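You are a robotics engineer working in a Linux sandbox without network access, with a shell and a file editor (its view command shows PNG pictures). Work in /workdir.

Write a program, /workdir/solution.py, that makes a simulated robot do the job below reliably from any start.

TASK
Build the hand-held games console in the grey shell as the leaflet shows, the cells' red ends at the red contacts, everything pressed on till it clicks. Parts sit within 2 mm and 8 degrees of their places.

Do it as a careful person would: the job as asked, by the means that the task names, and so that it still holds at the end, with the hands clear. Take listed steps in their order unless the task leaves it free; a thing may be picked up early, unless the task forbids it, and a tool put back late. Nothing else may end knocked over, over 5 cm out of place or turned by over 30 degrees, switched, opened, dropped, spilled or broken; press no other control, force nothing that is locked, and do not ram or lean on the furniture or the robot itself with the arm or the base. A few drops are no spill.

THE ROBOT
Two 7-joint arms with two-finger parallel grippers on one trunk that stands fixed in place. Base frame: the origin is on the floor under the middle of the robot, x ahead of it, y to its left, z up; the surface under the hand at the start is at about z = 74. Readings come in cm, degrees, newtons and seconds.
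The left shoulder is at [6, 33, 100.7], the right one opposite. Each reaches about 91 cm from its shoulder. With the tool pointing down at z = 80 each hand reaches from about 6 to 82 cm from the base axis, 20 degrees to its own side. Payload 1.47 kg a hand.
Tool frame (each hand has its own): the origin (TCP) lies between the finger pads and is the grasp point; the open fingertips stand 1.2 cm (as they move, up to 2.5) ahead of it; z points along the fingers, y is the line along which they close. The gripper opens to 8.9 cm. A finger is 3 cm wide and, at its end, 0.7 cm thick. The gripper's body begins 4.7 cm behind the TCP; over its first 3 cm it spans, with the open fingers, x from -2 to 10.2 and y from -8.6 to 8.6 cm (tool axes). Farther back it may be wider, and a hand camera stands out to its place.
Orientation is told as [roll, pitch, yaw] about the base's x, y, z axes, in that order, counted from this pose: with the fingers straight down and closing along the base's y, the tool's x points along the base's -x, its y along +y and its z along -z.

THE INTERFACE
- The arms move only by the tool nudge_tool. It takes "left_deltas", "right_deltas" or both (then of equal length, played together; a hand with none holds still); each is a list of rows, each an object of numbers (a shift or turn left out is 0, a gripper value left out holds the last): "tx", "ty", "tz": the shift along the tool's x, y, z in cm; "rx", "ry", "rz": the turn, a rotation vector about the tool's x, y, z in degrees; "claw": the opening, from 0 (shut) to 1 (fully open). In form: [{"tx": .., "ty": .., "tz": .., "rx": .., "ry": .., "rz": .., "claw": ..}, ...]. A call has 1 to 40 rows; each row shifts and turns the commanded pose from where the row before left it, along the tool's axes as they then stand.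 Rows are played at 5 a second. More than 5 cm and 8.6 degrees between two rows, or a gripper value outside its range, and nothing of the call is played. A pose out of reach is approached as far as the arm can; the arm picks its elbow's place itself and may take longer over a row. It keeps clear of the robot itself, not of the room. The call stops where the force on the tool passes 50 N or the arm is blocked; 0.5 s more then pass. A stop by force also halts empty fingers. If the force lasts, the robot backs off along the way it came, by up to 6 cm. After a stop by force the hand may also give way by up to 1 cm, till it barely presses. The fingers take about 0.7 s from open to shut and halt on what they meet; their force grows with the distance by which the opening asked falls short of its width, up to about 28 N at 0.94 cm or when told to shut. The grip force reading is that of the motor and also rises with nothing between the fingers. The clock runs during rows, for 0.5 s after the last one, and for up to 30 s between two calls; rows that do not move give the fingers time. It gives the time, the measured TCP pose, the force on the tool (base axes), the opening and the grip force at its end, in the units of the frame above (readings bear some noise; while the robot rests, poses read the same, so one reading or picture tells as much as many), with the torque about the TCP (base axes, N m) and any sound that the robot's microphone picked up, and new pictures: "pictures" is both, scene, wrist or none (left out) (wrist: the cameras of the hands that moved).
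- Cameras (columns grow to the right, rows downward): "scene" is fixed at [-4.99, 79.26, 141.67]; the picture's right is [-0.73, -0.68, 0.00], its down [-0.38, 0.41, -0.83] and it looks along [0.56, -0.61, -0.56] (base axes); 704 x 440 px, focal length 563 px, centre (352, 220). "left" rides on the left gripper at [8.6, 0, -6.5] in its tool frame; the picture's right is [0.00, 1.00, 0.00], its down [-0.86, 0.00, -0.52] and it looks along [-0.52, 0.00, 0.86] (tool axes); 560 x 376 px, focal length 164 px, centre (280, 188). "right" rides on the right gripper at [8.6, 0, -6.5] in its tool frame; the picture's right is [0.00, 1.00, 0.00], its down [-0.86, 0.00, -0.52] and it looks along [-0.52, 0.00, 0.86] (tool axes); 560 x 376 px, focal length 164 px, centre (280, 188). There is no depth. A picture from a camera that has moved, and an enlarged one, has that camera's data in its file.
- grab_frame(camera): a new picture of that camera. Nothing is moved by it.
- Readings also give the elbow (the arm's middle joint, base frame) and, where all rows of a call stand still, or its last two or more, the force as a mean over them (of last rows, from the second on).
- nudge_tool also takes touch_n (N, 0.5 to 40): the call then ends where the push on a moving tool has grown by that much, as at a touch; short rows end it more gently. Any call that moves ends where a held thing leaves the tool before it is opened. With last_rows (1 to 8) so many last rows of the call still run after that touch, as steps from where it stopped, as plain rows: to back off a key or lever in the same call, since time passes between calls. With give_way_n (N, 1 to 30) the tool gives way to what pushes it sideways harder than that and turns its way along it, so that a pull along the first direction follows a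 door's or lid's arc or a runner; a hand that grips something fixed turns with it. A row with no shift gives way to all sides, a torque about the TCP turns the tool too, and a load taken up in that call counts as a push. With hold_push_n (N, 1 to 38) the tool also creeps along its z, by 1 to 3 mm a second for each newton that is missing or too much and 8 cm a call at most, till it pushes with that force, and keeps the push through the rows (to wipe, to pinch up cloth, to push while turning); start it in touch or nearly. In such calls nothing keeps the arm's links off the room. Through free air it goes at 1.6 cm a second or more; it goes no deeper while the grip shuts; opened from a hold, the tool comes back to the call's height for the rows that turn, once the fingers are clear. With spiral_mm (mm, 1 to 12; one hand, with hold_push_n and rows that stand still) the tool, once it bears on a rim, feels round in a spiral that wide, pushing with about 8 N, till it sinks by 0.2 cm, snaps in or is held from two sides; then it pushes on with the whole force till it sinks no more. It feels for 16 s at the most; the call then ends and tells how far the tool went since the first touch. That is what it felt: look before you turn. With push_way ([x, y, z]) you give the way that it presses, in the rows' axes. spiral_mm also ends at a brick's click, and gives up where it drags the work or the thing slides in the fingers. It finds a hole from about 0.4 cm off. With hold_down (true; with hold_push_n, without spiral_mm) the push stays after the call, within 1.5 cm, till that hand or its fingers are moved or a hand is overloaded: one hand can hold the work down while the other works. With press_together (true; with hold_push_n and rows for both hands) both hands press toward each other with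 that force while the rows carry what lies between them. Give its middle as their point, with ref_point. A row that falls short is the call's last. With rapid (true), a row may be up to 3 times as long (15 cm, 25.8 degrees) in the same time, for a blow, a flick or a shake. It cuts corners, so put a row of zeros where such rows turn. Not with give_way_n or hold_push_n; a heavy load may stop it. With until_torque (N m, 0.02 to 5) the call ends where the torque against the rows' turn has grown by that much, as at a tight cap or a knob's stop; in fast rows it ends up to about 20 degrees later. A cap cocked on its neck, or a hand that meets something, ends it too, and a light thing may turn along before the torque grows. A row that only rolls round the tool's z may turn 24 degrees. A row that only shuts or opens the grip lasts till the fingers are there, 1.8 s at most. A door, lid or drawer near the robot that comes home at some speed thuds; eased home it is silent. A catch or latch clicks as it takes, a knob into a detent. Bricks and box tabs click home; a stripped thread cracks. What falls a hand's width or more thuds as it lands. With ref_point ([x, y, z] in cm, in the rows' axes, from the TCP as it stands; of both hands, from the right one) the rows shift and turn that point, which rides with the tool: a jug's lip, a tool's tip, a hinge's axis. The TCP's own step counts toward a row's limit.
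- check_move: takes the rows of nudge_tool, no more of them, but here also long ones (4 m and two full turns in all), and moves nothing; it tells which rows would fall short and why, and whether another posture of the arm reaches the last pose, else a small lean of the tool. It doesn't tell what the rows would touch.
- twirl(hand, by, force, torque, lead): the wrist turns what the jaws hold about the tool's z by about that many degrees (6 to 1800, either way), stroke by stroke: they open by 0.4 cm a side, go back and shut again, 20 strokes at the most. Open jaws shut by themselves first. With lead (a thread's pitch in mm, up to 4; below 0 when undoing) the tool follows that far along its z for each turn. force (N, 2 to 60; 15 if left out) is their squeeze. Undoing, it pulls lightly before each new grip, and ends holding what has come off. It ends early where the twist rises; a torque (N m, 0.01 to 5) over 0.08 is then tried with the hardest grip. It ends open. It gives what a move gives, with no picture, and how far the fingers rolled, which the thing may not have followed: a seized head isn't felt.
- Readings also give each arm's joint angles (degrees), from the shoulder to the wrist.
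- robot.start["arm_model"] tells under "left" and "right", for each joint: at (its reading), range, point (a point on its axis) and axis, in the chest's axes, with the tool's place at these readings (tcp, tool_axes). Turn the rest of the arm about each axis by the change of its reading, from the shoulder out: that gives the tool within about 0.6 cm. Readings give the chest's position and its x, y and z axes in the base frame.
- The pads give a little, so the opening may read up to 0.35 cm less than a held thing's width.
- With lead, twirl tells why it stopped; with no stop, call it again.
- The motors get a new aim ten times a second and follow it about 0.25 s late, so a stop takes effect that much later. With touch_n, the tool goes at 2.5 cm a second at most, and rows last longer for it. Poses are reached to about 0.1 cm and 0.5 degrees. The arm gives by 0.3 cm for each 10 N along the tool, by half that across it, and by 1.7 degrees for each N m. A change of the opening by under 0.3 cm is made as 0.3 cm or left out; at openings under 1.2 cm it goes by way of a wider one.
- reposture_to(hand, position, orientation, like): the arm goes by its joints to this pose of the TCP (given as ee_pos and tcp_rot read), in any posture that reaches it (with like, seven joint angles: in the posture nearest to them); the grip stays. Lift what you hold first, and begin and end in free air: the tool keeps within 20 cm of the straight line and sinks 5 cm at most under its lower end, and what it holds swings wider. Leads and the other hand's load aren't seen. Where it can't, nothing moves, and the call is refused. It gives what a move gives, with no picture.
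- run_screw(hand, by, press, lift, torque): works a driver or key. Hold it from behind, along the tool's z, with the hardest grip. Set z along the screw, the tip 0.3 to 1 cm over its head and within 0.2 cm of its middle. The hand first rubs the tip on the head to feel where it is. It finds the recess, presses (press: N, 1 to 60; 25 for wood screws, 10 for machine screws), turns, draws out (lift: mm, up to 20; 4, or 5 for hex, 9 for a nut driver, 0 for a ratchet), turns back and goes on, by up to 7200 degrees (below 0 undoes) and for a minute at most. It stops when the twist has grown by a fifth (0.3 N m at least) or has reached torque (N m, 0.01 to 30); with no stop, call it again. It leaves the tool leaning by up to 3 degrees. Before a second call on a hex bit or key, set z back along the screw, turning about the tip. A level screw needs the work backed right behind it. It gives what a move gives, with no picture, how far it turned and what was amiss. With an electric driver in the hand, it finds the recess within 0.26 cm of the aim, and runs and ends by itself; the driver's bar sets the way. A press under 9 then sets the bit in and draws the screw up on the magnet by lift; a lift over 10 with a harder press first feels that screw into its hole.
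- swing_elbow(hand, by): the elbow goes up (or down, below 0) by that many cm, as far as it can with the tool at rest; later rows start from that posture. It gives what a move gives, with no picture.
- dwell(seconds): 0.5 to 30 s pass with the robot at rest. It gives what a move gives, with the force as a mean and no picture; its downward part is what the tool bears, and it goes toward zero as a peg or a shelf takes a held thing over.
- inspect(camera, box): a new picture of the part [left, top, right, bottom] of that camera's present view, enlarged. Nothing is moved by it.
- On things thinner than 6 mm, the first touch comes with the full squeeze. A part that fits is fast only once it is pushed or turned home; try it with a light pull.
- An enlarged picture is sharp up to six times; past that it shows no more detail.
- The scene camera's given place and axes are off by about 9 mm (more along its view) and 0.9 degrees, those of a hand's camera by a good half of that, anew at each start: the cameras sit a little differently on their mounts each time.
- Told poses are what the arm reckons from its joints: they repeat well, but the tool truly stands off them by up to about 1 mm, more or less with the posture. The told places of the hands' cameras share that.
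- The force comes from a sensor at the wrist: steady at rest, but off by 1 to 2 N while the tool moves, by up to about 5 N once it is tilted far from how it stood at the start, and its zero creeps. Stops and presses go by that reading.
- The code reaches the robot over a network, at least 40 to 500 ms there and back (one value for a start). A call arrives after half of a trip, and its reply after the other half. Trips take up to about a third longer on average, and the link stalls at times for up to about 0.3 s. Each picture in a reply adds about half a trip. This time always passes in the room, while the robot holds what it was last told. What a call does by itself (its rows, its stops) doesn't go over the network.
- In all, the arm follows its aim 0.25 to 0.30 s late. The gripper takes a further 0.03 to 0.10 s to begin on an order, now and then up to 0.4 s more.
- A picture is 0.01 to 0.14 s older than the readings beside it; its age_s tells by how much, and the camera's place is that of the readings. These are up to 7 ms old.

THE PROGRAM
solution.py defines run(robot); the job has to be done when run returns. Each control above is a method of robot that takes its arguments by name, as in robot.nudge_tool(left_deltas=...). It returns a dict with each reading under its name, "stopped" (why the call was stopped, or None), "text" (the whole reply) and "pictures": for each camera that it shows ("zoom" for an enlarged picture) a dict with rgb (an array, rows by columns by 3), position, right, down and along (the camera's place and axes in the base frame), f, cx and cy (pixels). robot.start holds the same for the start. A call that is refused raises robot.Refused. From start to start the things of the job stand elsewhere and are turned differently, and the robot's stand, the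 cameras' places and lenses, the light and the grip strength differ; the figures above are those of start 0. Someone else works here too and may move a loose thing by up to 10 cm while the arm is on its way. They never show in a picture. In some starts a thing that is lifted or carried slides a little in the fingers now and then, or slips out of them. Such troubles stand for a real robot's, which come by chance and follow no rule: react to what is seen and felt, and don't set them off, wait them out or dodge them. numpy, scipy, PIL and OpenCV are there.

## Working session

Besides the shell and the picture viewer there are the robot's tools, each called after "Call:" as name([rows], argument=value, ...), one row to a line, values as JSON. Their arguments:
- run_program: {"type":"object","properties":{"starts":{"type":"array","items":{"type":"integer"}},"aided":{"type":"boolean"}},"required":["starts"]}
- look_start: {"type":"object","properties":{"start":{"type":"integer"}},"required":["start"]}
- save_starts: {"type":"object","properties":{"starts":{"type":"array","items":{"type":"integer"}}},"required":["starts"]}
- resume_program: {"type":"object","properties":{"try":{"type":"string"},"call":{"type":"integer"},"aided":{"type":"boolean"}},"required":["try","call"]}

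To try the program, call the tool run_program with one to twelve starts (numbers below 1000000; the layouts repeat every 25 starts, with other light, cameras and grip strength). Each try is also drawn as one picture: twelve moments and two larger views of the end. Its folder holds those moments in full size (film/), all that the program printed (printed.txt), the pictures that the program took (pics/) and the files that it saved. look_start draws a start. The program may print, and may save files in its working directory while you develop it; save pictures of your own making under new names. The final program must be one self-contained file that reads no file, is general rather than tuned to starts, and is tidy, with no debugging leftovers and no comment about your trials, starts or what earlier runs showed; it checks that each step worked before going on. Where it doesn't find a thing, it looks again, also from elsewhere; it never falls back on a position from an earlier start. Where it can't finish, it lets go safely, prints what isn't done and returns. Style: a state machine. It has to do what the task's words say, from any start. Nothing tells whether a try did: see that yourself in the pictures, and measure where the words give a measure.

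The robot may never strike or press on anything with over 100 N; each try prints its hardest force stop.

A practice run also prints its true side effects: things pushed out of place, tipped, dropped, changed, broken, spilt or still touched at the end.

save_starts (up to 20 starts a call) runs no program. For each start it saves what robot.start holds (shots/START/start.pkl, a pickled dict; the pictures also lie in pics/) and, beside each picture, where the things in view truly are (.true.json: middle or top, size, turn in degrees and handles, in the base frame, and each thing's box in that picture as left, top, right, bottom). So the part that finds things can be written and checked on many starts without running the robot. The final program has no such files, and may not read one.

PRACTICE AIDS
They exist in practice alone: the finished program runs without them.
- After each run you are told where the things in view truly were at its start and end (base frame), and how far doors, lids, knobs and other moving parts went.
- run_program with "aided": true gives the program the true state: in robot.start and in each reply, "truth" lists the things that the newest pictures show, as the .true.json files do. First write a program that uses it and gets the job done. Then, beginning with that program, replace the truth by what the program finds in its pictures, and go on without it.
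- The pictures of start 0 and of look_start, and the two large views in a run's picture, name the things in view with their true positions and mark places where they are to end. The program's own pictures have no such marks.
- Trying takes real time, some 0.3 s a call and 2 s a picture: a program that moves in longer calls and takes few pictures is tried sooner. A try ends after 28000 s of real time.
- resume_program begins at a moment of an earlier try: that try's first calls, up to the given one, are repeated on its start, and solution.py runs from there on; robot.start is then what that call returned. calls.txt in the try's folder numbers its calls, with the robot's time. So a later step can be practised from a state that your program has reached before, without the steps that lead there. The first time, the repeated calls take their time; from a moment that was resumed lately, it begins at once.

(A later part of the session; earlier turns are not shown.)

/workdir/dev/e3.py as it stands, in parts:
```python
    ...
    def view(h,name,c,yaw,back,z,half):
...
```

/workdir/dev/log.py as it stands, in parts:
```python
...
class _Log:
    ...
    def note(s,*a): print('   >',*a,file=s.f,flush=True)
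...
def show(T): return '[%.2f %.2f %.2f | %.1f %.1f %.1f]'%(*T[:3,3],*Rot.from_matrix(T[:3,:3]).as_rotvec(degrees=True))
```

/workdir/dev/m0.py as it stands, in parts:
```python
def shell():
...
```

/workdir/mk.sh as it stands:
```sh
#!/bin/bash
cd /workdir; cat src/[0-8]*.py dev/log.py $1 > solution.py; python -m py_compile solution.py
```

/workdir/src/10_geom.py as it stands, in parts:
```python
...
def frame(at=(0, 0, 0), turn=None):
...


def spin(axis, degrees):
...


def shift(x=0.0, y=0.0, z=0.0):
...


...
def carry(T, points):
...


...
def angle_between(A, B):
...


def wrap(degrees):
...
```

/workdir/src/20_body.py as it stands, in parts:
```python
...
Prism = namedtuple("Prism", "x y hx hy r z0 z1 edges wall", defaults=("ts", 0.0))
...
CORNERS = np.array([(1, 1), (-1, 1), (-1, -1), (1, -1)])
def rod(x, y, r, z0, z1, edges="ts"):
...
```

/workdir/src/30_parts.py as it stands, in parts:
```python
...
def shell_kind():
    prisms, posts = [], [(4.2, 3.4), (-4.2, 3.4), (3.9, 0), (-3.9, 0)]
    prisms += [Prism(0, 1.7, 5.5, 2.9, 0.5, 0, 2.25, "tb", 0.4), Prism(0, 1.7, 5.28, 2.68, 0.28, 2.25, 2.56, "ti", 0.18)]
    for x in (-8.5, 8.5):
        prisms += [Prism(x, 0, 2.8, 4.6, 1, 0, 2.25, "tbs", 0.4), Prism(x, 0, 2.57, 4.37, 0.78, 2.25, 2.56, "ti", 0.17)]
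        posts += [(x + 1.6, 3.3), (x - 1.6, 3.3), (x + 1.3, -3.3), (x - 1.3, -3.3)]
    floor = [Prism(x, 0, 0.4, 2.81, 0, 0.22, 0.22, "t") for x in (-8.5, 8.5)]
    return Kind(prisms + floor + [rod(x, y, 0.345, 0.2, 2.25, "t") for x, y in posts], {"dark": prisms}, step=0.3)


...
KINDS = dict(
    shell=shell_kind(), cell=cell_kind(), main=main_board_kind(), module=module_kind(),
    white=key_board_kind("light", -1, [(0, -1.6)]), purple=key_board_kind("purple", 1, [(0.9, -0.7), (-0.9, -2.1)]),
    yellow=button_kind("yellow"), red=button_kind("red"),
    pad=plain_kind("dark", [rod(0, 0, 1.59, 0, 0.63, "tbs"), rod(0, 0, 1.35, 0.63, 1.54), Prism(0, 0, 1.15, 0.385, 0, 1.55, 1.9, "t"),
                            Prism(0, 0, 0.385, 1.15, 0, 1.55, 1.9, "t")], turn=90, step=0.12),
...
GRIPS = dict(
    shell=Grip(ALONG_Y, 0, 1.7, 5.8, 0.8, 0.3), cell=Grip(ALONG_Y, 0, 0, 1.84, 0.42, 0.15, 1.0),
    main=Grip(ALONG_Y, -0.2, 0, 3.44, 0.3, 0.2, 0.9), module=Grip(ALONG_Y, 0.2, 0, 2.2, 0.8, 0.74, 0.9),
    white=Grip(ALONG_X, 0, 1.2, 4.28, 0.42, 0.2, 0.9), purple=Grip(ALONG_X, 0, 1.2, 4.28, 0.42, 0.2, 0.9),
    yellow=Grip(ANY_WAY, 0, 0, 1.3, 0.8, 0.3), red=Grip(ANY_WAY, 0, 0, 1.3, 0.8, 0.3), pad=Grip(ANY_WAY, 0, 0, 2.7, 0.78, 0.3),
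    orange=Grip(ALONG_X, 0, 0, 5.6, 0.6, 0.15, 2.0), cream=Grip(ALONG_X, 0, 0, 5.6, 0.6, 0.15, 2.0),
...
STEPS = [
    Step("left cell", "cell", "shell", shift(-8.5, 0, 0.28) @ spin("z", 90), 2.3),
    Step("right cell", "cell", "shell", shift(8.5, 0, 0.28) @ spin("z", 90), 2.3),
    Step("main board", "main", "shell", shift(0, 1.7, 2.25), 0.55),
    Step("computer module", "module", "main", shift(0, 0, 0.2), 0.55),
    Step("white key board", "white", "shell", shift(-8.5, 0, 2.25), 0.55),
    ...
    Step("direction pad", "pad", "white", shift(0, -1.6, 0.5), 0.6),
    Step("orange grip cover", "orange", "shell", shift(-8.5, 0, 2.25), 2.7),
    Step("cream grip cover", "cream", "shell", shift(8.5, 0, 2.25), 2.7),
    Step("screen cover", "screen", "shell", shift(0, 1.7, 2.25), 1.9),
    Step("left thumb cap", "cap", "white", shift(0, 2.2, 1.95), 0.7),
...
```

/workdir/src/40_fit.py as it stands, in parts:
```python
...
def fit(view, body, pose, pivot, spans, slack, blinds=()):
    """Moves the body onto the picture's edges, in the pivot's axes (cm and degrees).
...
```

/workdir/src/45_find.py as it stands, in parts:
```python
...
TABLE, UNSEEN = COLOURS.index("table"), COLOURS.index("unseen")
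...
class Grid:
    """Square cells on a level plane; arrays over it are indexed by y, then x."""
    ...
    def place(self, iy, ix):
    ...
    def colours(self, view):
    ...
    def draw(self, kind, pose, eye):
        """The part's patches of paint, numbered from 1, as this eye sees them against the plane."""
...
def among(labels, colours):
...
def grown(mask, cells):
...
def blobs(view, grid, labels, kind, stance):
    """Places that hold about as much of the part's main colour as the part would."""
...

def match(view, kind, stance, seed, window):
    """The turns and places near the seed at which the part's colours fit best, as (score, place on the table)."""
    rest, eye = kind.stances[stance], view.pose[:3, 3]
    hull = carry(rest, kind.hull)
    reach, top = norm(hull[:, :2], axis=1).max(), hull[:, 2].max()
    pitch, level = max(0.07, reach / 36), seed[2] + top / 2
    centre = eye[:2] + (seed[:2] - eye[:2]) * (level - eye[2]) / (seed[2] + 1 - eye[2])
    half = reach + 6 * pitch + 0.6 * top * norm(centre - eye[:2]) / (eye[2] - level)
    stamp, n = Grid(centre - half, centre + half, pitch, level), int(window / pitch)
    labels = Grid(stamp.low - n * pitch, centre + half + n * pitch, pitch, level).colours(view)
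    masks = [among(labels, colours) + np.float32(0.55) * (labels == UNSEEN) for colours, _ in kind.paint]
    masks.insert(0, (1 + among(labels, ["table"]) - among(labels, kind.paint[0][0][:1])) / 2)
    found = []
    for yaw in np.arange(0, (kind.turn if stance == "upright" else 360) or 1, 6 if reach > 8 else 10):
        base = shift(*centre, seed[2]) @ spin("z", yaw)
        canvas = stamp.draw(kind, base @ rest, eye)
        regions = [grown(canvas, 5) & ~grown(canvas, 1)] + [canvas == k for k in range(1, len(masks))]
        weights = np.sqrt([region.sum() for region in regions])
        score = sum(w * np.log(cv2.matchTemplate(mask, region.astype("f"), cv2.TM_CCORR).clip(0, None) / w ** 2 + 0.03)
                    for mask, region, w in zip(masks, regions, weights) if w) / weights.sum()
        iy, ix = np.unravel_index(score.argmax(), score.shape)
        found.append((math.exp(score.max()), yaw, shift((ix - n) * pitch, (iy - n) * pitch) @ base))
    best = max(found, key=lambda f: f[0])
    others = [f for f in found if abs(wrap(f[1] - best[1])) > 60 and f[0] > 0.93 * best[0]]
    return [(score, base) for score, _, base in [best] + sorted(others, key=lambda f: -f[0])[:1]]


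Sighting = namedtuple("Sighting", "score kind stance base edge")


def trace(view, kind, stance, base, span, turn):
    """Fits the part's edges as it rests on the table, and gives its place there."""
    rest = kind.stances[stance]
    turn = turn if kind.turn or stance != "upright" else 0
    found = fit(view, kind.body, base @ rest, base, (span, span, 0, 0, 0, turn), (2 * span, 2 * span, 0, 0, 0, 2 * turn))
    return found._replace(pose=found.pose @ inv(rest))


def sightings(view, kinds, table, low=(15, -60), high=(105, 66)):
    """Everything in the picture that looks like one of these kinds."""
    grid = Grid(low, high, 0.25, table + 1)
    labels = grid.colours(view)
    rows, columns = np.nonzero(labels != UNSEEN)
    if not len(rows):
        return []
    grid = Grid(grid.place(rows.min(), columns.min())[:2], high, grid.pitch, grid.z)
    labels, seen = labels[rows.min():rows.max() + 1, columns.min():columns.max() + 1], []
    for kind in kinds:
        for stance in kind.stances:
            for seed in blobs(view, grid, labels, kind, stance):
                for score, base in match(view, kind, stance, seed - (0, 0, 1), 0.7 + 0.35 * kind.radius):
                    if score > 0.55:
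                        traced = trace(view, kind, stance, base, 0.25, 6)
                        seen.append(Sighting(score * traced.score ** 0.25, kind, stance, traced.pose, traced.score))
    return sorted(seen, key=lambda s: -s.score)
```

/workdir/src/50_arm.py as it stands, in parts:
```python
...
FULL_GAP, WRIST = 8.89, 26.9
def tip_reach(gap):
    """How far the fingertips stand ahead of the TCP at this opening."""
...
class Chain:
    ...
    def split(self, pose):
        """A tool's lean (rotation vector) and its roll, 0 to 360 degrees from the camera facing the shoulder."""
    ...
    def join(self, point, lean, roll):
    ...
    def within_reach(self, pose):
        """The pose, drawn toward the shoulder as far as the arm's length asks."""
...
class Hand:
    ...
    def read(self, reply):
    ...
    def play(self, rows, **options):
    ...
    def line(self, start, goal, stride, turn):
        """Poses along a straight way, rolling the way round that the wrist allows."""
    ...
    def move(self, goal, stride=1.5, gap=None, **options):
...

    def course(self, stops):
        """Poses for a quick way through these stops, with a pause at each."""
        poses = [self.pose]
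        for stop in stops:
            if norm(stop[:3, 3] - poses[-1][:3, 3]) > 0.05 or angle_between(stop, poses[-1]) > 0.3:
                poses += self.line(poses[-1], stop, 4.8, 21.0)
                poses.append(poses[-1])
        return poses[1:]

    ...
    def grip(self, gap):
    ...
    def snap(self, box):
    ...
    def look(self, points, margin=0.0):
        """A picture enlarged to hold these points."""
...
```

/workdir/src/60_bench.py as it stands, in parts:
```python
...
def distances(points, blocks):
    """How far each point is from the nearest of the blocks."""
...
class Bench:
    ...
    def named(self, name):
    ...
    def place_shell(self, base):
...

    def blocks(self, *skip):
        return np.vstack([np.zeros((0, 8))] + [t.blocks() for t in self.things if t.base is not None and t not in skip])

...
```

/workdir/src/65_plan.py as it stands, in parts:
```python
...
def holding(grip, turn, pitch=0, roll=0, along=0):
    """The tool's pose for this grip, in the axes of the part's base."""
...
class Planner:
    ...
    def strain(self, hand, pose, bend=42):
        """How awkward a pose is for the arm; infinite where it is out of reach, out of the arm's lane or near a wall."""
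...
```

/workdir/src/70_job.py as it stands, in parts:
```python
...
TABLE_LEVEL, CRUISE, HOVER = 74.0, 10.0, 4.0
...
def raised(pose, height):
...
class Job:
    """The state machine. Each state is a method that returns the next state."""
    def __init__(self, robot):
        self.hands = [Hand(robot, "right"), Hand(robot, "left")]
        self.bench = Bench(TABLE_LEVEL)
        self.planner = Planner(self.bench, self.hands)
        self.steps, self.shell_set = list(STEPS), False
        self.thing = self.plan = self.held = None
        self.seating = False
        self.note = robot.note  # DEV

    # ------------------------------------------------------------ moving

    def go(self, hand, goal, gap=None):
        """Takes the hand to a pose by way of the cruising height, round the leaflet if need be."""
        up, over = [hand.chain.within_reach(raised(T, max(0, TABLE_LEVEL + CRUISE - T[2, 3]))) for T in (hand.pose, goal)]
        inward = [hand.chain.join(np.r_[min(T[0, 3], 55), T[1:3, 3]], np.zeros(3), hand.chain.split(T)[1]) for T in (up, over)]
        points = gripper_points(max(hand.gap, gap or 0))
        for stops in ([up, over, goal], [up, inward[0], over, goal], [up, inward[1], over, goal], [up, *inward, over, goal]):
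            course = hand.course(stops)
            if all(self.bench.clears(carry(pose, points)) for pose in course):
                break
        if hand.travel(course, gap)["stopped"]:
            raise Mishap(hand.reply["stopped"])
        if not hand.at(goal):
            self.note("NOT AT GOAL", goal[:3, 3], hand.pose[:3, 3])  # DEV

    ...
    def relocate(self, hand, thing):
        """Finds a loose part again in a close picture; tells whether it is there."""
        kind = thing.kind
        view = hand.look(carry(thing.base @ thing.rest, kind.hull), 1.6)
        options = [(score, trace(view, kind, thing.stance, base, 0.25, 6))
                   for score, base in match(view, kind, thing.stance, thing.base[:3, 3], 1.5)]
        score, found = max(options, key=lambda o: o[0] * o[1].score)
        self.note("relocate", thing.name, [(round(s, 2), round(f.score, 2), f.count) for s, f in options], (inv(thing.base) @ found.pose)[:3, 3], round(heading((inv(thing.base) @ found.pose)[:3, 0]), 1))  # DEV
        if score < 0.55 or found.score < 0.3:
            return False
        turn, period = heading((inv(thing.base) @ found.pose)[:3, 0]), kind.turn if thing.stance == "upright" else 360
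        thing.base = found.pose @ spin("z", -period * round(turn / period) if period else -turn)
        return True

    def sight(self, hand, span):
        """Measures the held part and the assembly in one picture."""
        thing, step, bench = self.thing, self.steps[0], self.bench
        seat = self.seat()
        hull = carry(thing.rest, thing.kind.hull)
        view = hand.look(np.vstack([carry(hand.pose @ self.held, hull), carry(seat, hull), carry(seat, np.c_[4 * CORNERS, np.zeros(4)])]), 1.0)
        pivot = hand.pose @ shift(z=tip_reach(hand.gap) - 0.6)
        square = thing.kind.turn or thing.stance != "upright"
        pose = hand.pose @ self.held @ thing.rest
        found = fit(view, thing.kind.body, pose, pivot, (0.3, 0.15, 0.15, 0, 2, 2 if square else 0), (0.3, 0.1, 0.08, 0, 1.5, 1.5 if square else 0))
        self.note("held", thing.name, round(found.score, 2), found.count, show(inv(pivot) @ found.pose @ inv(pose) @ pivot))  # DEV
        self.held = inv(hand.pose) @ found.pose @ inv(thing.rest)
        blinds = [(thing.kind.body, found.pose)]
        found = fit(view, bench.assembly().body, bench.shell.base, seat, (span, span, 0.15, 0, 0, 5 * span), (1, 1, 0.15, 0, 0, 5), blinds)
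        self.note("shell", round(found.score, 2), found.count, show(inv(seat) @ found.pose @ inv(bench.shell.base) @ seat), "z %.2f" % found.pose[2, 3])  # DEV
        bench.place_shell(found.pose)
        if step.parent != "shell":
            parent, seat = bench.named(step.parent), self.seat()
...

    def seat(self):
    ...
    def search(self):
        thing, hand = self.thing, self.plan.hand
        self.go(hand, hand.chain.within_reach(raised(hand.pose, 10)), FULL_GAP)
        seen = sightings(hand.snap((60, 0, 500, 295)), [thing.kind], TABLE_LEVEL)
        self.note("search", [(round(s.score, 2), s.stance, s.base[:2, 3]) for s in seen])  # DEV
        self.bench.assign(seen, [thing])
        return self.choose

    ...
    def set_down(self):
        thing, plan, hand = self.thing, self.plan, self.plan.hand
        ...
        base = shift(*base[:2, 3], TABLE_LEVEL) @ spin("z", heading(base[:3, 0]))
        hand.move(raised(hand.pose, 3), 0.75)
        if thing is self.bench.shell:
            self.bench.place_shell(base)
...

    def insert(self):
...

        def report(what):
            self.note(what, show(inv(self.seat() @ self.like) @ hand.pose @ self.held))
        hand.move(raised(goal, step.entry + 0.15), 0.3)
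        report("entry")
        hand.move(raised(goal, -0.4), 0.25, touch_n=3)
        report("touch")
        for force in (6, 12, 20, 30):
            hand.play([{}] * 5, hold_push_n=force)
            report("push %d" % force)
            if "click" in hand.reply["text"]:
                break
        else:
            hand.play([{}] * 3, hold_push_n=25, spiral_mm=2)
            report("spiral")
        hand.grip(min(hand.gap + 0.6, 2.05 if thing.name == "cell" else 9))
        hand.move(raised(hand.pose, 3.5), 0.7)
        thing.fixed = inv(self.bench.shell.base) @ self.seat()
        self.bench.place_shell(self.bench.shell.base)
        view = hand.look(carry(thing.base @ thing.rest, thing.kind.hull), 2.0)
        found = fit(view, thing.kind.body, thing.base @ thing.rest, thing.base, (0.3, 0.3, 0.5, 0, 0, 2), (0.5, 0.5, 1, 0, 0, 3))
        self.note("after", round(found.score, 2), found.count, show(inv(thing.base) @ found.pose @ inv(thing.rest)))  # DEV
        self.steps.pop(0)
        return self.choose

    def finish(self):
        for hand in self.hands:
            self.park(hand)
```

```bash
cd /workdir && python - <<'E'
p='src/30_parts.py'; s=open(p).read()
s=s.replace('Prism(0, 1.7, 5.5, 2.9, 0.5, 0, 2.25, "tb", 0.4), Prism(0, 1.7, 5.28, 2.68, 0.28, 2.25, 2.56, "ti", 0.18)','Prism(0, 1.7, 5.5, 2.9, 0.5, 0, 2.4, "tb", 0.4), Prism(0, 1.7, 5.26, 2.66, 0.26, 2.4, 2.7, "ti", 0.16)')
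s=s.replace('Prism(x, 0, 2.8, 4.6, 1, 0, 2.25, "tbs", 0.4), Prism(x, 0, 2.57, 4.37, 0.78, 2.25, 2.56, "ti", 0.17)','Prism(x, 0, 2.8, 4.6, 1, 0, 2.4, "tbs", 0.4), Prism(x, 0, 2.56, 4.36, 0.76, 2.4, 2.7, "ti", 0.16)')
s=s.replace('0, 0.22, 0.22, "t")','0, 0.32, 0.32, "t")').replace('rod(x, y, 0.345, 0.2, 2.25, "t")','rod(x, y, 0.35, 0.3, 2.4, "t")')
s=s.replace('2.25), 0.55)','2.4), 0.4)').replace('2.25), 2.7)','2.4), 2.7)').replace('2.25), 1.9)','2.4), 1.9)')
s=s.replace('spin("z", 90), 2.3)','spin("z", 90), 2.4)')
open(p,'w').write(s)

p='src/45_find.py'; s=open(p).read()
a=s.index('def match('); b=s.index('Sighting =')
s=s[:a]+'''def match(view, kind, poses, window):
    """For each of these poses of the part, how well its colours can fit within the window, and the shift that it takes."""
    eye, hull = view.pose[:3, 3], np.array([carry(pose, kind.hull) for pose in poses]).reshape(-1, 3)
    level = (hull[:, 2].min() + hull[:, 2].max()) / 2
    flat = eye[:2] + (hull[:, :2] - eye[:2]) * (level - eye[2]) / (hull[:, 2:] - eye[2])
    pitch = max(0.07, kind.radius / 36)
    low, high, n = flat.min(0) - 6 * pitch, flat.max(0) + 6 * pitch, int(window / pitch)
    stamp = Grid(low, high, pitch, level)
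    labels = Grid(low - n * pitch, high + (n + 1e-6) * pitch, pitch, level).colours(view)
    masks = [among(labels, colours) + np.float32(0.55) * (labels == UNSEEN) for colours, _ in kind.paint]
    masks.insert(0, (1 + among(labels, ["table"]) - among(labels, kind.paint[0][0][:1])) / 2)
    found = []
    for pose in poses:
        canvas = stamp.draw(kind, pose, eye)
        regions = [grown(canvas, 5) & ~grown(canvas, 1)] + [canvas == k for k in range(1, len(masks))]
        weights = np.sqrt([region.sum() for region in regions])
        score = sum(w * np.log(cv2.matchTemplate(mask, region.astype("f"), cv2.TM_CCORR).clip(0, None) / w ** 2 + 0.03)
                    for mask, region, w in zip(masks, regions, weights) if w) / weights.sum()
        iy, ix = np.unravel_index(score.argmax(), score.shape)
        found.append((math.exp(score.max()), shift((ix - n) * pitch, (iy - n) * pitch)))
    return found


def placings(view, kind, stance, spot, window):
    """The one or two places and turns near the spot at which the part's colours fit best."""
    turns = np.arange(0, (kind.turn if stance == "upright" else 360) or 1, 6 if kind.radius > 8 else 10)
    bases = [frame(spot) @ spin("z", turn) for turn in turns]
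    scores, moves = zip(*match(view, kind, [base @ kind.stances[stance] for base in bases], window))
    order = np.argsort(scores)[::-1]
    rivals = [k for k in order if abs(wrap(turns[k] - turns[order[0]])) > 60 and scores[k] > 0.93 * scores[order[0]]]
    return [moves[k] @ bases[k] for k in [order[0]] + rivals[:1] if scores[k] > 0.55]


'''+s[b:]
a=s.index('def trace('); b=s.index('def sightings(')
s=s[:a]+'''def trace(view, kind, stance, base):
    """Fits the part's edges as it rests about on this base, and rates the outcome by edges and colours."""
    rest, turn = kind.stances[stance], 6 if kind.turn or stance != "upright" else 0
    span = 0.9 if kind is KINDS["cell"] else 0.3
    found = fit(view, kind.body, base @ rest, base, (span, 0.3, 0, 0, 0, turn), (1, 1, 0, 0, 0, 2 * turn))
    score = match(view, kind, [found.pose], 0.15)[0][0] * found.score ** 0.25
    return Sighting(score, kind, stance, found.pose @ inv(rest), found.score)


'''+s[b:]
a=s.index('    for kind in kinds:\n        for stance in kind.stances:')
s=s[:a]+'''    eye = view.pose[:3, 3]
    for kind in kinds:
        for stance, rest in kind.stances.items():
            middle = table + carry(rest, kind.hull)[:, 2].max() / 2
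            for seed in blobs(view, grid, labels, kind, stance):
                spot = np.r_[eye[:2] + (seed[:2] - eye[:2]) * (middle - eye[2]) / (seed[2] - eye[2]), table]
                seen += [trace(view, kind, stance, base) for base in placings(view, kind, stance, spot, 0.7 + 0.35 * kind.radius)]
    return sorted(seen, key=lambda s: -s.score)
'''
open(p,'w').write(s)

p='src/70_job.py'; s=open(p).read()
a=s.index('        options = [(score, trace('); b=s.index('        turn, period =')
s=s[:a]+'''        bases = [thing.base] + placings(view, kind, thing.stance, thing.base[:3, 3], 1.5)
        if thing.name == "cell":
            bases = [shift(z=TABLE_LEVEL + self.bench.bed(base) - base[2, 3]) @ base for base in bases]
        options = [trace(view, kind, thing.stance, base) for base in bases]
        found = max(options, key=lambda s: s.score * s.edge)
        self.note("relocate", thing.name, [(round(s.score, 2), round(s.edge, 2)) for s in options], show(inv(thing.base) @ found.base))  # DEV
        if found.score < 0.55 or found.edge < 0.4:
            return False
'''+s[b:].replace('inv(thing.base) @ found.pose)[:3, 0])','inv(thing.base) @ found.base)[:3, 0])',1).replace('thing.base = found.pose @ spin','thing.base = found.base @ spin',1)
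open(p,'w').write(s)
p='src/60_bench.py'; s=open(p).read()
s=s.replace('''    def blocks(self, *skip):''','''    def bed(self, base):
        """How far above the table a cell lies at this place."""
        rest = self.named("rest")
        return rest.kind.height if rest.base is not None and distances(base[None, :3, 3] - (0, 0, 1), rest.blocks())[0] < 0 else 0.0

    def blocks(self, *skip):''')
open(p,'w').write(s)
E
cat >> dev/log.py <<'E'
def dump(job):
    b=job.bench
    return dict(hands=[(h.correction,h.table,h.told_offset) for h in job.hands],things=[(t.stance,t.base,t.fixed) for t in b.things],relief=b.relief.astype('f2'),inland=b.inland.astype('f2'),n=len(job.steps),shell=job.shell_set)
def drive(robot,job,state,stop=lambda job,state:False):
    S={}
    try:
        while state and not stop(job,state):
            if state.__name__=='choose': S[robot.n]=dump(job); robot.note('choose at',robot.n)
            state=state()
    finally: _pk.dump(S,open('states.pkl','wb'))
def resumed(robot,run,call):
    d='/workdir/runs/%s/'%run; S=_pk.load(open(d+'states.pkl','rb'))[call]; start=_pk.load(open(d+'log.pkl','rb'))[0][2]
    now=robot.start; robot.start=start; job=Job(robot); b=job.bench; robot.n=call
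    for h,x in zip(job.hands,S['hands']): h.correction,h.table,h.told_offset=x; h.play([{}])
    for t,x in zip(b.things,S['things']): t.stance,t.base,t.fixed=x
    b.relief,b.inland=S['relief'].astype(float),S['inland'].astype(float); job.steps=STEPS[len(STEPS)-S['n']:]; job.shell_set=S['shell']
    return job
E
cat dev/t_survey.py
```

```text
from lib import *
for s in map(int,sys.argv[1:]):
    V,T=survey_views(s); t0=time.time(); seen=[]
    for i,v in enumerate(V):
        v.table=table_hue(V[2 if i<3 else 3]); seen+=[(x,i) for x in sightings(v,KINDS,74)]
    print('start',s,'%.1fs'%(time.time()-t0)); seen.sort(key=lambda x:-x[0].score); used=set(); out=[]
    for th in T:
        if th['name'] not in KIND: continue
        k=KIND[th['name']]; near=[(j,x,i) for j,(x,i) in enumerate(seen) if norm(x.base[:2,3]-th['centre'][:2])<2 and x.kind==k]
        if not near: out.append(k+' MISSING'); continue
        used|={j for j,_,_ in near}; x=near[0][1]; m=KINDS[k].turn if x.stance=='upright' else 360
        dy=(heading(x.base[:3,0])-th['yaw']-(90 if k=='cell' else 0)+m/2)%m-m/2 if m and k not in('red','yellow') else 0
        d=norm(x.base[:2,3]-th['centre'][:2])
        out.append('%s %.2f/%.2f n%d'%(k,x.score,x.edge,len(near))+(' d%.1f'%d if d>.25 else '')+(' y%.0f'%dy if abs(dy)>2.5 else '')+(' !'+x.stance if (x.stance=='lying')!=(k in('cell','red','yellow')) else ''))
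    print('  ','; '.join(out))
    print('   false:',['%s %.2f %.0f,%.0f'%(x.kind,x.score,*x.base[:2,3]) for j,(x,i) in enumerate(seen) if j not in used][:6])
```

```bash
cd /workdir && python - <<'E'
p='src/70_job.py'; s=open(p).read()
a=s.index('        hand.move(raised(goal, step.entry + 0.15), 0.3)'); b=s.index('        thing.fixed = inv(self.bench.shell.base)')
s=s[:a]+'''        hand.move(raised(goal, step.entry + 0.15), 0.3)
        report("entry")
        if thing.name == "cell":
            hand.move(raised(goal, 1.25), 0.25, touch_n=3)
            report("low")
            hand.grip(2.25)
            hand.move(raised(hand.pose, 2.5), 0.7)
            hand.look(carry(self.seat() @ thing.rest, thing.kind.hull), 2.0)
            hand.grip(0)
            goal = self.seat() @ holding(GRIPS["cell"]._replace(width=0, tip=1.84), 0)
            goal = min([goal, goal @ spin("z", 180)], key=lambda T: angle_between(T, hand.pose))
            self.held = inv(goal) @ self.seat()
        hand.move(raised(goal, -0.4), 0.25, touch_n=3)
        report("touch")
        for force in (6, 12, 20, 30):
            hand.play([{}] * 5, hold_push_n=force)
            report("push %d" % force)
            if "heard" in hand.reply["text"]:
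                break
        else:
            hand.play([{}] * 3, hold_push_n=25, spiral_mm=2)
            report("spiral")
        if thing.name != "cell":
            hand.grip(hand.gap + 0.6)
        hand.move(raised(hand.pose, 3.5), 0.7)
'''+s[b:]
s=s.replace('''            course = hand.course(stops)
''','''            course = hand.course(stops, self.held is not None and hand is self.plan.hand)
''')
s=s.replace('''        hand.move(raised(hand.pose, 3), 0.75)
        if thing is self.bench.shell''','''        self.held = None
        hand.move(raised(hand.pose, 3), 0.75)
        if thing is self.bench.shell''')
s=s.replace('''        self.steps.pop(0)
''','''        self.steps.pop(0)
        self.held = None
''')
s=s.replace('''        self.go(hand, hand.chain.within_reach(raised(hand.pose, 10)), FULL_GAP)
        seen = sightings(hand.snap((60, 0, 500, 295)), [thing.kind], TABLE_LEVEL)
''','''        self.held = None
        x, y = hand.pose[:2, 3]
        self.go(hand, hand.chain.within_reach(hand.chain.join(np.array([x, y, TABLE_LEVEL + 18]), np.zeros(3), hand.chain.split(hand.pose)[1])), FULL_GAP)
        seen = sightings(hand.snap((60, 0, 500, 295)), [thing.kind], TABLE_LEVEL)
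''')
s=s.replace('(0.3, 0.15, 0.15, 0, 2, 2 if square else 0), (0.3, 0.1, 0.08, 0, 1.5, 1.5 if square else 0))','(0.3, 0.15, 0, 0, 2, 2 if square else 0), (0.3, 0.1, 0.01, 0, 0.5, 1.5 if square else 0))')
s=s.replace('(span, span, 0.15, 0, 0, 5 * span), (1, 1, 0.15, 0, 0, 5)','(span, span, 0, 0, 0, 5 * span), (1, 1, 0.01, 0, 0, 5)')
open(p,'w').write(s)
p='src/50_arm.py'; s=open(p).read()
s=s.replace("def course(self, stops):","def course(self, stops, gently):").replace("self.line(poses[-1], stop, 4.8, 21.0)","self.line(poses[-1], stop, *((3.0, 15.0) if gently else (4.8, 21.0)))")
open(p,'w').write(s)
p='src/30_parts.py'; s=open(p).read()
s=s.replace("1.84, 0.42, 0.15, 1.0)","1.84, 0.52, 0.15, 1.0)")
open(p,'w').write(s)
p='dev/log.py'; s=open(p).read()
s=s.replace("""            state=state()
""","""            try: state=state()
            except Mishap as e: robot.note('MISHAP',e); state=job.search
""")
open(p,'w').write(s)
E
cat > dev/e6.py <<'E'
def go(robot):
    job=Job(robot)
    drive(robot,job,job.survey,lambda j,s:j.shell_set)
    hand=job.plan.hand; seat=job.seat()
    T=min((seat@holding(GRIPS['cell']._replace(width=0,tip=0),t) for t in (0,180)),key=lambda T:job.planner.strain(hand,T))
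    job.go(hand,raised(T,4),1.25); v=hand.look(carry(seat,np.c_[5*CORNERS,np.zeros(4)]))
    f=fit(v,KINDS['shell'].body,job.bench.shell.base,seat,(.5,.5,0,0,0,3),(1,1,0,0,0,5)); T=f.pose@inv(job.bench.shell.base)@T; job.bench.place_shell(f.pose)
    for h in (2.45,2.15,1.85,1.55):
        hand.move(raised(T,h-.28),.3); hand.grip(3.5); robot.note('tip',hand.pose[2,3]-74-tip_reach(hand.gap),'gap',hand.gap); hand.grip(1.3)
    hand.move(raised(T,4))
    drive(robot,job,job.choose,lambda j,s:robot.n>450)
E
./mk.sh dev/e6.py
```

```text
(no output)
```

Call:
run_program(starts=[1,4,6,7], aided=true)

```text
start 1: the program ran to its end; ended at 596 s after 350 calls; force stops 0; side effects: none; picture: runs/011_start1/film.png
truly, at the start (base frame, cm): grey console shell middle [65.2, 4.7, 75.4], turned -91.0 degrees; green main board middle [84.1, 43.2, 74.4], turned 137.0 degrees; white key board middle [62.6, 36.0, 75.3], turned 132.0 degrees; purple key board middle [53.7, -4.5, 75.3], turned -93.0 degrees; teal lithium cell middle [55.7, 25.7, 75.3], turned -108.0 degrees; teal lithium cell middle [49.0, 38.3, 74.9], turned -76.0 degrees; blue computer module middle [61.3, -30.1, 74.7], turned -40.0 degrees; black direction pad middle [56.8, 7.6, 74.9], turned -165.0 degrees; red button middle [46.8, -1.6, 74.7], turned -151.0 degrees; yellow button middle [51.4, 9.7, 74.7], turned -101.0 degrees; orange grip cover middle [62.0, 53.2, 75.0], turned -20.0 degrees; cream grip cover middle [64.9, -19.3, 75.0], turned 38.0 degrees; black screen cover middle [50.8, -26.8, 75.0], turned 128.0 degrees; grey thumb cap middle [43.0, 28.6, 74.8], turned 36.0 degrees; grey thumb cap middle [71.4, -32.3, 74.8], turned -29.0 degrees; cream cell rest middle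 [55.0, 23.6, 74.5], turned -108.0 degrees
truly, at the end (base frame, cm): grey console shell middle [38.2, 4.0, 75.4], turned -87.0 degrees; green main board middle [39.9, 4.1, 76.7], turned -87.0 degrees; white key board middle [37.9, 12.5, 77.6], turned -87.0 degrees; purple key board middle [38.6, -4.4, 77.6], turned -87.0 degrees; teal lithium cell middle [38.6, -4.5, 75.2], turned -88.0 degrees; teal lithium cell middle [37.8, 12.5, 75.2], turned -88.0 degrees; blue computer module middle [39.9, 4.1, 77.2], turned -87.0 degrees; black direction pad middle [36.3, 12.4, 77.7], turned -177.0 degrees; red button middle [38.0, -5.3, 77.7], turned 0.0 degrees; yellow button middle [36.5, -3.6, 77.7], turned -13.0 degrees; orange grip cover middle [37.8, 12.5, 77.3], turned -87.0 degrees; cream grip cover middle [38.6, -4.5, 77.3], turned -87.0 degrees; black screen cover middle [39.9, 4.1, 77.3], turned 93.0 degrees; grey thumb cap middle [40.0, 12.6, 79.1], turned 9.0 degrees; grey thumb cap middle [40.8, -4.3, 79.1], turned 4.0 degrees; cream cell rest middle [55.0, 23.6, 74.5], turned -108.0 degrees

start 4: the program ran to its end; ended at 868 s after 451 calls; force stops 0; side effects: none; picture: runs/011_start4/film.png
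truly, at the start (base frame, cm): grey console shell middle [66.8, 13.0, 75.4], turned -90.0 degrees; green main board middle [52.9, 21.7, 74.4], turned 11.0 degrees; white key board middle [77.9, 24.1, 75.3], turned 2.0 degrees; purple key board middle [57.6, -19.3, 75.3], turned 171.0 degrees; teal lithium cell middle [50.6, 47.5, 74.9], turned 70.0 degrees; teal lithium cell middle [47.3, 30.6, 74.9], turned 176.0 degrees; blue computer module middle [51.1, -3.8, 74.7], turned -12.0 degrees; black direction pad middle [57.5, 29.4, 74.9], turned -7.0 degrees; red button middle [65.6, -3.0, 74.7], turned -178.0 degrees; yellow button middle [72.4, -22.2, 74.7], turned 172.0 degrees; orange grip cover middle [81.4, 45.8, 75.0], turned -42.0 degrees; cream grip cover middle [72.4, -12.5, 75.0], turned -60.0 degrees; black screen cover middle [78.1, 1.8, 75.0], turned -91.0 degrees; grey thumb cap middle [59.7, 11.7, 74.8], turned 179.0 degrees; grey thumb cap middle [61.7, -26.3, 74.8], turned 2.0 degrees
truly, at the end (base frame, cm): grey console shell middle [46.0, 6.8, 75.4], turned -106.0 degrees; green main board middle [47.7, 6.3, 76.7], turned -106.0 degrees; white key board middle [40.5, 9.8, 75.3], turned -95.0 degrees; purple key board middle [44.6, -0.8, 78.0], turned -100.0 degrees; teal lithium cell middle [43.6, -1.4, 75.2], turned -107.0 degrees; teal lithium cell middle [48.4, 15.0, 76.0], turned -104.0 degrees; blue computer module middle [47.7, 6.3, 77.2], turned -106.0 degrees; black direction pad middle [39.2, 5.0, 74.9], turned -98.0 degrees; red button middle [38.8, -8.7, 74.7], turned 178.0 degrees; yellow button middle [40.2, -2.2, 77.0], turned 81.0 degrees; orange grip cover middle [44.7, 12.5, 77.6], turned -78.0 degrees; cream grip cover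 middle [42.9, -4.7, 76.5], turned -100.0 degrees; black screen cover middle [45.8, 3.6, 78.2], turned 77.0 degrees; grey thumb cap middle [47.5, 11.3, 79.6], turned 164.0 degrees; grey thumb cap middle [40.6, -14.5, 74.8], turned -88.0 degrees; cream cell rest middle [58.8, 42.0, 74.5], turned -90.0 degrees

start 6: the program crashed; ended at 380 s after 200 calls; force stops 0; side effects: none; picture: runs/011_start6/film.png
truly, at the start (base frame, cm): grey console shell middle [65.6, 14.1, 75.4], turned -86.0 degrees; green main board middle [77.0, 17.8, 74.4], turned 102.0 degrees; white key board middle [50.3, 20.1, 75.3], turned -14.0 degrees; purple key board middle [61.3, -6.7, 75.3], turned -67.0 degrees; teal lithium cell middle [41.7, 47.5, 74.9], turned -142.0 degrees; teal lithium cell middle [50.7, 27.6, 74.9], turned -102.0 degrees; blue computer module middle [78.0, 3.9, 74.7], turned 28.0 degrees; black direction pad middle [72.5, 32.8, 74.9], turned -65.0 degrees; red button middle [47.2, 2.2, 74.7], turned -23.0 degrees; yellow button middle [56.2, -0.1, 74.7], turned -167.0 degrees; orange grip cover middle [82.4, 44.2, 75.0], turned -53.0 degrees; cream grip cover middle [82.8, -14.0, 75.0], turned 105.0 degrees; black screen cover middle [66.9, -31.7, 75.0], turned 115.0 degrees; grey thumb cap middle [77.5, 34.2, 74.8], turned -58.0 degrees; grey thumb cap middle [60.2, -21.7, 74.8], turned 59.0 degrees; cream cell rest middle [58.8, 42.0, 74.5], turned -90.0 degrees
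truly, at the end (base frame, cm): grey console shell middle [36.3, 3.7, 75.4], turned -87.0 degrees; green main board middle [38.0, 3.9, 76.7], turned -87.0 degrees; white key board middle [50.3, 20.1, 75.3], turned -14.0 degrees; purple key board middle [61.3, -6.7, 75.3], turned -67.0 degrees; teal lithium cell middle [35.9, 12.2, 75.2], turned -87.0 degrees; teal lithium cell middle [36.8, -4.8, 76.0], turned -84.0 degrees; blue computer module middle [79.5, 5.0, 74.7], turned 82.0 degrees; black direction pad middle [72.5, 32.8, 74.9], turned -65.0 degrees; red button middle [47.2, 2.2, 74.7], turned -23.0 degrees; yellow button middle [56.2, -0.1, 74.7], turned -167.0 degrees; orange grip cover middle [82.4, 44.2, 75.0], turned -53.0 degrees; cream grip cover middle [82.8, -14.0, 75.0], turned 105.0 degrees; black screen cover middle [66.9, -31.7, 75.0], turned 115.0 degrees; grey thumb cap middle [77.5, 34.2, 74.8], turned -58.0 degrees; grey thumb cap middle [60.2, -21.7, 74.8], turned 59.0 degrees; cream cell rest middle [58.8, 42.0, 74.5], turned -90.0 degrees
Traceback (most recent call last):
  File "solution.py", line 1330, in run
    try: go(robot)
         ~~^^^^^^^
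  File "solution.py", line 1361, in go
    drive(robot,job,job.choose,lambda j,s:robot.n>450)
    ~~~~~^^^^^^^^^^^^^^^^^^^^^^^^^^^^^^^^^^^^^^^^^^^^^
  File "solution.py", line 1341, in drive
    try: state=state()
               ~~~~~^^
  File "solution.py", line 1188, in choose
    _, self.thing, self.plan, seatings = min(options, key=lambda o: o[0])
                                         ~~~^^^^^^^^^^^^^^^^^^^^^^^^^^^^^
ValueError: min() iterable argument is empty

start 7: the program ran to its end; ended at 780 s after 432 calls; force stops 0; side effects: pressed on wallx+ with the arm or base; picture: runs/011_start7/film.png
truly, at the start (base frame, cm): grey console shell middle [50.0, 5.3, 75.4], turned 149.0 degrees; green main board middle [73.4, 20.2, 74.4], turned -65.0 degrees; white key board middle [62.4, 23.2, 75.3], turned 13.0 degrees; purple key board middle [84.0, -18.8, 75.3], turned 143.0 degrees; teal lithium cell middle [34.1, 38.2, 74.9], turned 104.0 degrees; teal lithium cell middle [50.0, 23.0, 74.9], turned 35.0 degrees; blue computer module middle [50.9, -21.8, 74.7], turned -21.0 degrees; black direction pad middle [75.9, 46.7, 74.9], turned -166.0 degrees; red button middle [47.1, -15.8, 74.7], turned 146.0 degrees; yellow button middle [66.2, 3.8, 74.7], turned 137.0 degrees; orange grip cover middle [63.7, 38.1, 75.0], turned -25.0 degrees; cream grip cover middle [68.5, -18.1, 75.0], turned 27.0 degrees; black screen cover middle [72.9, -3.5, 75.0], turned -95.0 degrees; grey thumb cap middle [53.5, 34.2, 74.8], turned 164.0 degrees; grey thumb cap middle [60.8, -9.6, 74.8], turned -163.0 degrees; cream cell rest middle [53.8, 42.0, 74.5], turned -90.0 degrees
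truly, at the end (base frame, cm): grey console shell middle [46.7, 4.2, 75.4], turned 170.0 degrees; green main board middle [46.4, 2.5, 76.7], turned 170.0 degrees; white key board middle [55.1, 2.8, 77.6], turned 170.0 degrees; purple key board middle [38.3, 5.6, 77.6], turned 170.0 degrees; teal lithium cell middle [38.3, 5.6, 75.2], turned 170.0 degrees; teal lithium cell middle [55.1, 2.7, 75.2], turned 171.0 degrees; blue computer module middle [46.4, 2.5, 77.2], turned 170.0 degrees; black direction pad middle [55.4, 4.3, 77.7], turned 171.0 degrees; red button middle [37.6, 6.4, 77.7], turned 173.0 degrees; yellow button middle [39.6, 7.5, 77.7], turned -53.0 degrees; orange grip cover middle [55.1, 2.7, 77.3], turned 171.0 degrees; cream grip cover middle [38.3, 5.6, 77.3], turned 171.0 degrees; black screen cover middle [46.4, 2.5, 77.3], turned -10.0 degrees; grey thumb cap middle [38.0, 3.4, 79.1], turned 169.0 degrees; grey thumb cap middle [54.7, 0.6, 79.1], turned -158.0 degrees; cream cell rest middle [53.8, 42.0, 74.5], turned -90.0 degrees
```

```bash
cd /workdir; cat > ins.py <<'E'
import sys,re,glob
L=open(glob.glob('runs/%03d_start%s*/calls.log'%(int(sys.argv[1]),sys.argv[2]))[0]).read().split('\n'); o=''
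for i,l in enumerate(L):
    w=l.split()
    if not w: continue
    if w[0]=='>':
        k=w[1]
        if k=='=====': print(o); o=L[i-2].split()[0]+' '+' '.join(w[2:])+':'
        elif k in('touch','low','spiral'): o+=' %s %s'%(k,l[l.index('[')+1:l.index('|')].strip().replace(' ',','))
        elif k=='push': o+=' %sN(%s) %s'%(w[2],re.search(r'F\[.*, (.*?)\]',L[i-1])[1],l[l.index('[')+1:l.index('|')].split()[2])+(' '+L[i-1].split('heard:')[1].split(' rt')[0].upper() if 'heard' in L[i-1] else '')
        elif k=='after': o+=' after %s %s'%(w[2],l[l.index('[')+1:l.index('|')].strip().replace(' ',','))
        elif k in('MISHAP','NOT','search','tip'): o+=' <'+l[5:110]+'>'
    elif 'heard' in l and 'hold_push' not in l: o+=' {%s %s}'%(w[0],l.split('heard:')[1].split(' rt')[0])
print(o)
E
python ins.py 11 1; python ins.py 11 7
```

```text
 <tip 2.408492855834881 gap 3.4> <tip 2.200719257107613 gap 3.43> <tip 1.920856421128648 gap 3.56> <tip 1.5945239398926647 gap 3.48>
#49 left cell seat left 0.1: low -0.01,0.02,1.29 touch 0.01,-0.06,0.61 6N(4.6) 0.50 12N(9.8) -0.04  SNAP after 0.75 -0.27,-0.00,-0.67
> right cell seat left 0.7: low 0.00,-0.07,1.28 touch -0.09,-0.04,0.62 6N(5.7) 0.54 12N(8.5) -0.01  SNAP after 0.77 -0.03,-0.08,-0.13
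> main board stage left 3.1:
#102 main board seat left 0.6: touch -0.03,-0.02,0.45 6N(7.2) -0.10 12N(9.8) -0.11 20N(18.2) -0.13 30N(30.3) -0.14 spiral 0.13,0.13,-0.17 after 0.78 0.18,0.06,0.16
> computer module seat right 1.3: touch -0.04,-0.04,0.28 6N(5.3) 0.08 12N(12.6) 0.05 20N(19.4) -0.05  SNAP after 0.82 -0.28,0.22,0.16
> white key board seat left 1.3: touch 0.04,0.05,-0.01 6N(4.6) -0.02 12N(10.4) -0.02 20N(18.8) -0.07 30N(29.4) -0.07 spiral 0.18,0.41,-0.03 after 0.41 0.19,0.09,0.12
> purple key board seat right 0.5: touch -0.03,0.03,-0.03 6N(6.5) -0.07 12N(10.5) -0.05 20N(18.2) -0.06 30N(28.4) -0.07 spiral -0.46,0.25,-0.05 after 0.5 -0.05,0.15,0.21
> yellow button stage left 0.3:
#195 yellow button seat left 0.9: touch 0.05,-0.05,-0.07 6N(5.0) -0.18  SNAP after 0.72 0.17,0.14,-0.08
> red button stage left 1.0:
#222 red button seat left 1.4: touch 0.00,-0.05,0.28 6N(4.3) -0.15  SNAP after 0.73 0.06,0.15,-0.08
> direction pad seat left 0.5: touch -0.05,-0.04,0.38 6N(4.2) 0.36 12N(12.3) 0.35 20N(20.4) 0.25 30N(29.8) -0.28  SNAP after 0.65 0.17,0.29,-0.12
> orange grip cover seat left 0.3: touch 0.02,-0.05,0.01 6N(5.2) -0.03 12N(11.9) -0.06 20N(18.0) -0.17  SNAP after 0.72 0.09,0.12,-0.13
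> cream grip cover seat right 0.7: touch -0.00,0.02,0.05 6N(5.1) 0.00 12N(11.5) -0.02 20N(18.9) -0.15  SNAP after 0.84 -0.18,0.32,0.00
> screen cover seat right 0.6: touch -0.02,-0.01,0.10 6N(4.9) 0.08 12N(10.3) 0.04 20N(20.0) 0.01 30N(29.0) -0.12  SNAP after 0.8 -0.23,0.24,-0.10
> left thumb cap seat left 0.3: touch -0.06,-0.08,0.34 6N(6.6) -0.05 12N(11.6) -0.15  SNAP after 0.58 0.06,0.33,0.20
> right thumb cap seat right 0.3: touch -0.05,0.03,0.02 6N(6.3) -0.03 12N(12.5) -0.14  SNAP after 0.7 -0.08,0.18,-0.04
 <tip 2.57375359278113 gap 3.47> <tip 2.283753592781138 gap 3.47> <tip 1.799244988033439 gap 3.54> <tip 1.5292449880334287 gap 3.54>
#50 left cell seat left 0.7: low 0.01,-0.00,1.22 touch 0.01,0.01,0.63 6N(6.0) 0.52 12N(9.9) -0.01  SNAP after 0.76 0.12,0.06,-0.19
> right cell seat left 0.7: low 0.03,0.01,1.30 touch -0.04,-0.04,0.61 6N(6.3) 0.44 12N(8.6) -0.06  SNAP after 0.87 0.14,0.04,-0.21
> main board seat left 0.7: touch 0.01,0.00,-0.06 6N(5.6) -0.07 12N(11.7) -0.07 20N(19.3) -0.09 30N(28.8) -0.11 spiral -0.51,0.07,-0.17 after 0.59 0.08,-0.04,0.12
> computer module seat right 1.0: touch 0.04,-0.07,0.13 6N(6.3) 0.06 12N(11.7) 0.04 20N(20.6) -0.07  SNAP after 0.77 0.08,-0.05,0.20
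> white key board seat left 1.1: <MISHAP stopped in row 8 (right hand): the arm was blocked (forearm on something outside); the commanded p> <search [(0.81, 'upright', array([62.42, 22.93]))]>
> white key board seat left 1.1: <MISHAP stopped in row 2 (right hand): the arm was blocked (forearm on something outside); the commanded p> <search [(0.82, 'upright', array([62.42, 22.91]))]>
> white key board seat left 1.1: <MISHAP stopped in row 2 (right hand): the arm was blocked (forearm on something outside); the commanded p> <search [(0.81, 'upright', array([62.41, 22.92])), (0.37, 'upright', array([53.99, 41.48]))]>
> white key board seat left 1.1: <MISHAP stopped in row 2 (right hand): the arm was blocked (forearm on something outside); the commanded p> <search [(0.8, 'upright', array([62.4 , 22.93])), (0.36, 'upright', array([53.99, 41.5 ]))]>
> white key board seat left 1.1: <MISHAP stopped in row 2 (right hand): the arm was blocked (forearm on something outside); the commanded p> <search [(0.8, 'upright', array([62.4 , 22.91]))]>
> white key board seat left 1.1: <MISHAP stopped in row 2 (right hand): the arm was blocked (forearm on something outside); the commanded p> <search [(0.79, 'upright', array([62.4 , 22.92]))]>
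> white key board seat left 1.1: <MISHAP stopped in row 2 (right hand): the arm was blocked (forearm on something outside); the commanded p> <search [(0.8, 'upright', array([62.4 , 22.92]))]>
> white key board seat left 1.1: <MISHAP stopped in row 2 (right hand): the arm was blocked (forearm on something outside); the commanded p> <search [(0.8, 'upright', array([62.4 , 22.91])), (0.36, 'upright', array([53.95, 41.48]))]>
> white key board seat left 1.1: <MISHAP stopped in row 2 (right hand): the arm was blocked (forearm on something outside); the commanded p> <search [(0.81, 'upright', array([62.4 , 22.92]))]>
> white key board seat left 1.1: <MISHAP stopped in row 2 (right hand): the arm was blocked (forearm on something outside); the commanded p> <search [(0.8, 'upright', array([62.41, 22.9 ]))]>
> white key board seat left 1.1: <MISHAP stopped in row 2 (right hand): the arm was blocked (forearm on something outside); the commanded p> <search [(0.8, 'upright', array([62.4, 22.9]))]>
> white key board seat left 1.1: <MISHAP stopped in row 2 (right hand): the arm was blocked (forearm on something outside); the commanded p> <search [(0.8, 'upright', array([62.4, 22.9]))]>
> white key board seat left 1.1: <MISHAP stopped in row 2 (right hand): the arm was blocked (forearm on something outside); the commanded p> <search [(0.82, 'upright', array([62.43, 22.92]))]>
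> white key board seat left 1.1: <MISHAP stopped in row 2 (right hand): the arm was blocked (forearm on something outside); the commanded p> <search [(0.81, 'upright', array([62.41, 22.97])), (0.36, 'upright', array([54.  , 41.55]))]>
> white key board seat left 1.1: <MISHAP stopped in row 2 (right hand): the arm was blocked; the commanded pose is now the measured one> <search [(0.8, 'upright', array([62.42, 22.97]))]>
> white key board seat left 1.1: <MISHAP stopped in row 2 (right hand): the arm was blocked (forearm on something outside); the commanded p> <search [(0.82, 'upright', array([62.42, 22.96]))]>
> white key board seat left 1.1: <MISHAP stopped in row 2 (right hand): the arm was blocked (forearm on something outside); the commanded p> <search [(0.81, 'upright', array([62.42, 22.96]))]>
> white key board seat left 1.1: <MISHAP stopped in row 2 (right hand): the arm was blocked (forearm on something outside); the commanded p> <search [(0.8, 'upright', array([62.42, 22.96]))]>
> white key board seat left 1.1: <MISHAP stopped in row 3 (right hand): the arm was blocked (forearm on something outside); the commanded p> <search [(0.8, 'upright', array([62.42, 22.96]))]>
> white key board seat left 1.1: <MISHAP stopped in row 2 (right hand): the arm was blocked (forearm on something outside); the commanded p> <search [(0.81, 'upright', array([62.42, 22.93]))]>
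> white key board seat left 1.1: touch 0.01,0.03,-0.04 6N(5.1) -0.05 12N(13.8) -0.08 20N(19.8) -0.09 30N(29.5) -0.10 spiral -0.48,0.17,-0.08 after 0.33 -0.18,0.26,-0.00
> purple key board stage right 2.5:
#224 purple key board seat right 0.7: touch 0.02,-0.06,-0.03 6N(6.0) -0.05 12N(11.3) -0.08 20N(20.5) -0.06 30N(30.1) -0.07 spiral -0.08,-0.29,-0.07 after 0.5 -0.07,-0.23,0.34
> yellow button stage right 0.4:
#255 yellow button seat right 0.8: touch 0.02,0.01,-0.08 6N(5.9) -0.10 12N(11.2) -0.22  SNAP | HARDEST PRESS OF BASE, TRUNK OR ARM SO FAR: 170 N after 0.72 -0.22,-0.13,-0.01
> red button stage right 0.2: <MISHAP stopped in row 1 (right hand): the held thing left the tool; the commanded pose is now the measure> <search [(0.86, 'lying', array([ 44.3 , -13.65])), (0.72, 'upright', array([ 44.42, -13.76])), (0.56, 'lyi>
> red button stage right 0.0:
#292 red button seat right 1.1: touch 0.06,-0.04,-0.07 6N(6.1) -0.10 12N(11.0) -0.19  SNAP | HARDEST PRESS OF BASE, TRUNK OR ARM SO FAR: 170 N after 0.67 -0.15,-0.14,-0.09
> direction pad seat left 1.7: touch -0.04,-0.01,0.34 6N(6.0) -0.06 12N(12.4) -0.08 20N(18.8) -0.19  SNAP | HARDEST PRESS OF BASE, TRUNK OR ARM SO FAR: 170 N after 0.71 -0.16,-0.04,-0.10
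> orange grip cover seat left 1.0: touch -0.01,0.03,0.02 6N(5.6) -0.00 12N(11.8) -0.02 20N(18.3) -0.14  SNAP | HARDEST PRESS OF BASE, TRUNK OR ARM SO FAR: 170 N after 0.8 -0.17,0.22,-0.08
> cream grip cover seat right 0.8: touch -0.10,0.02,-0.01 6N(4.5) -0.02 12N(11.2) -0.03 20N(20.1) -0.05 30N(28.9) -0.18  SNAP | HARDEST PRESS OF BASE, TRUNK OR ARM SO FAR: 170 N after 0.77 -0.25,-0.23,0.03
> screen cover stage right 1.6:
#377 screen cover seat right 0.5: touch -0.09,-0.04,0.06 6N(4.4) 0.04 12N(11.9) 0.02 20N(18.8) -0.02 30N(29.6) -0.13  SNAP | HARDEST PRESS OF BASE, TRUNK OR ARM SO FAR: 170 N after 0.74 -0.32,-0.34,-0.00
> left thumb cap seat right 0.4: touch 0.01,-0.00,0.34 6N(5.5) -0.04 12N(11.9) -0.14  SNAP | HARDEST PRESS OF BASE, TRUNK OR ARM SO FAR: 170 N after 0.62 -0.11,-0.17,0.04
> right thumb cap seat left 0.7: touch -0.02,0.07,0.35 6N(9.1) -0.07 12N(11.3) -0.16  SNAP | HARDEST PRESS OF BASE, TRUNK OR ARM SO FAR: 170 N after 0.8 -0.15,0.19,-0.05
```

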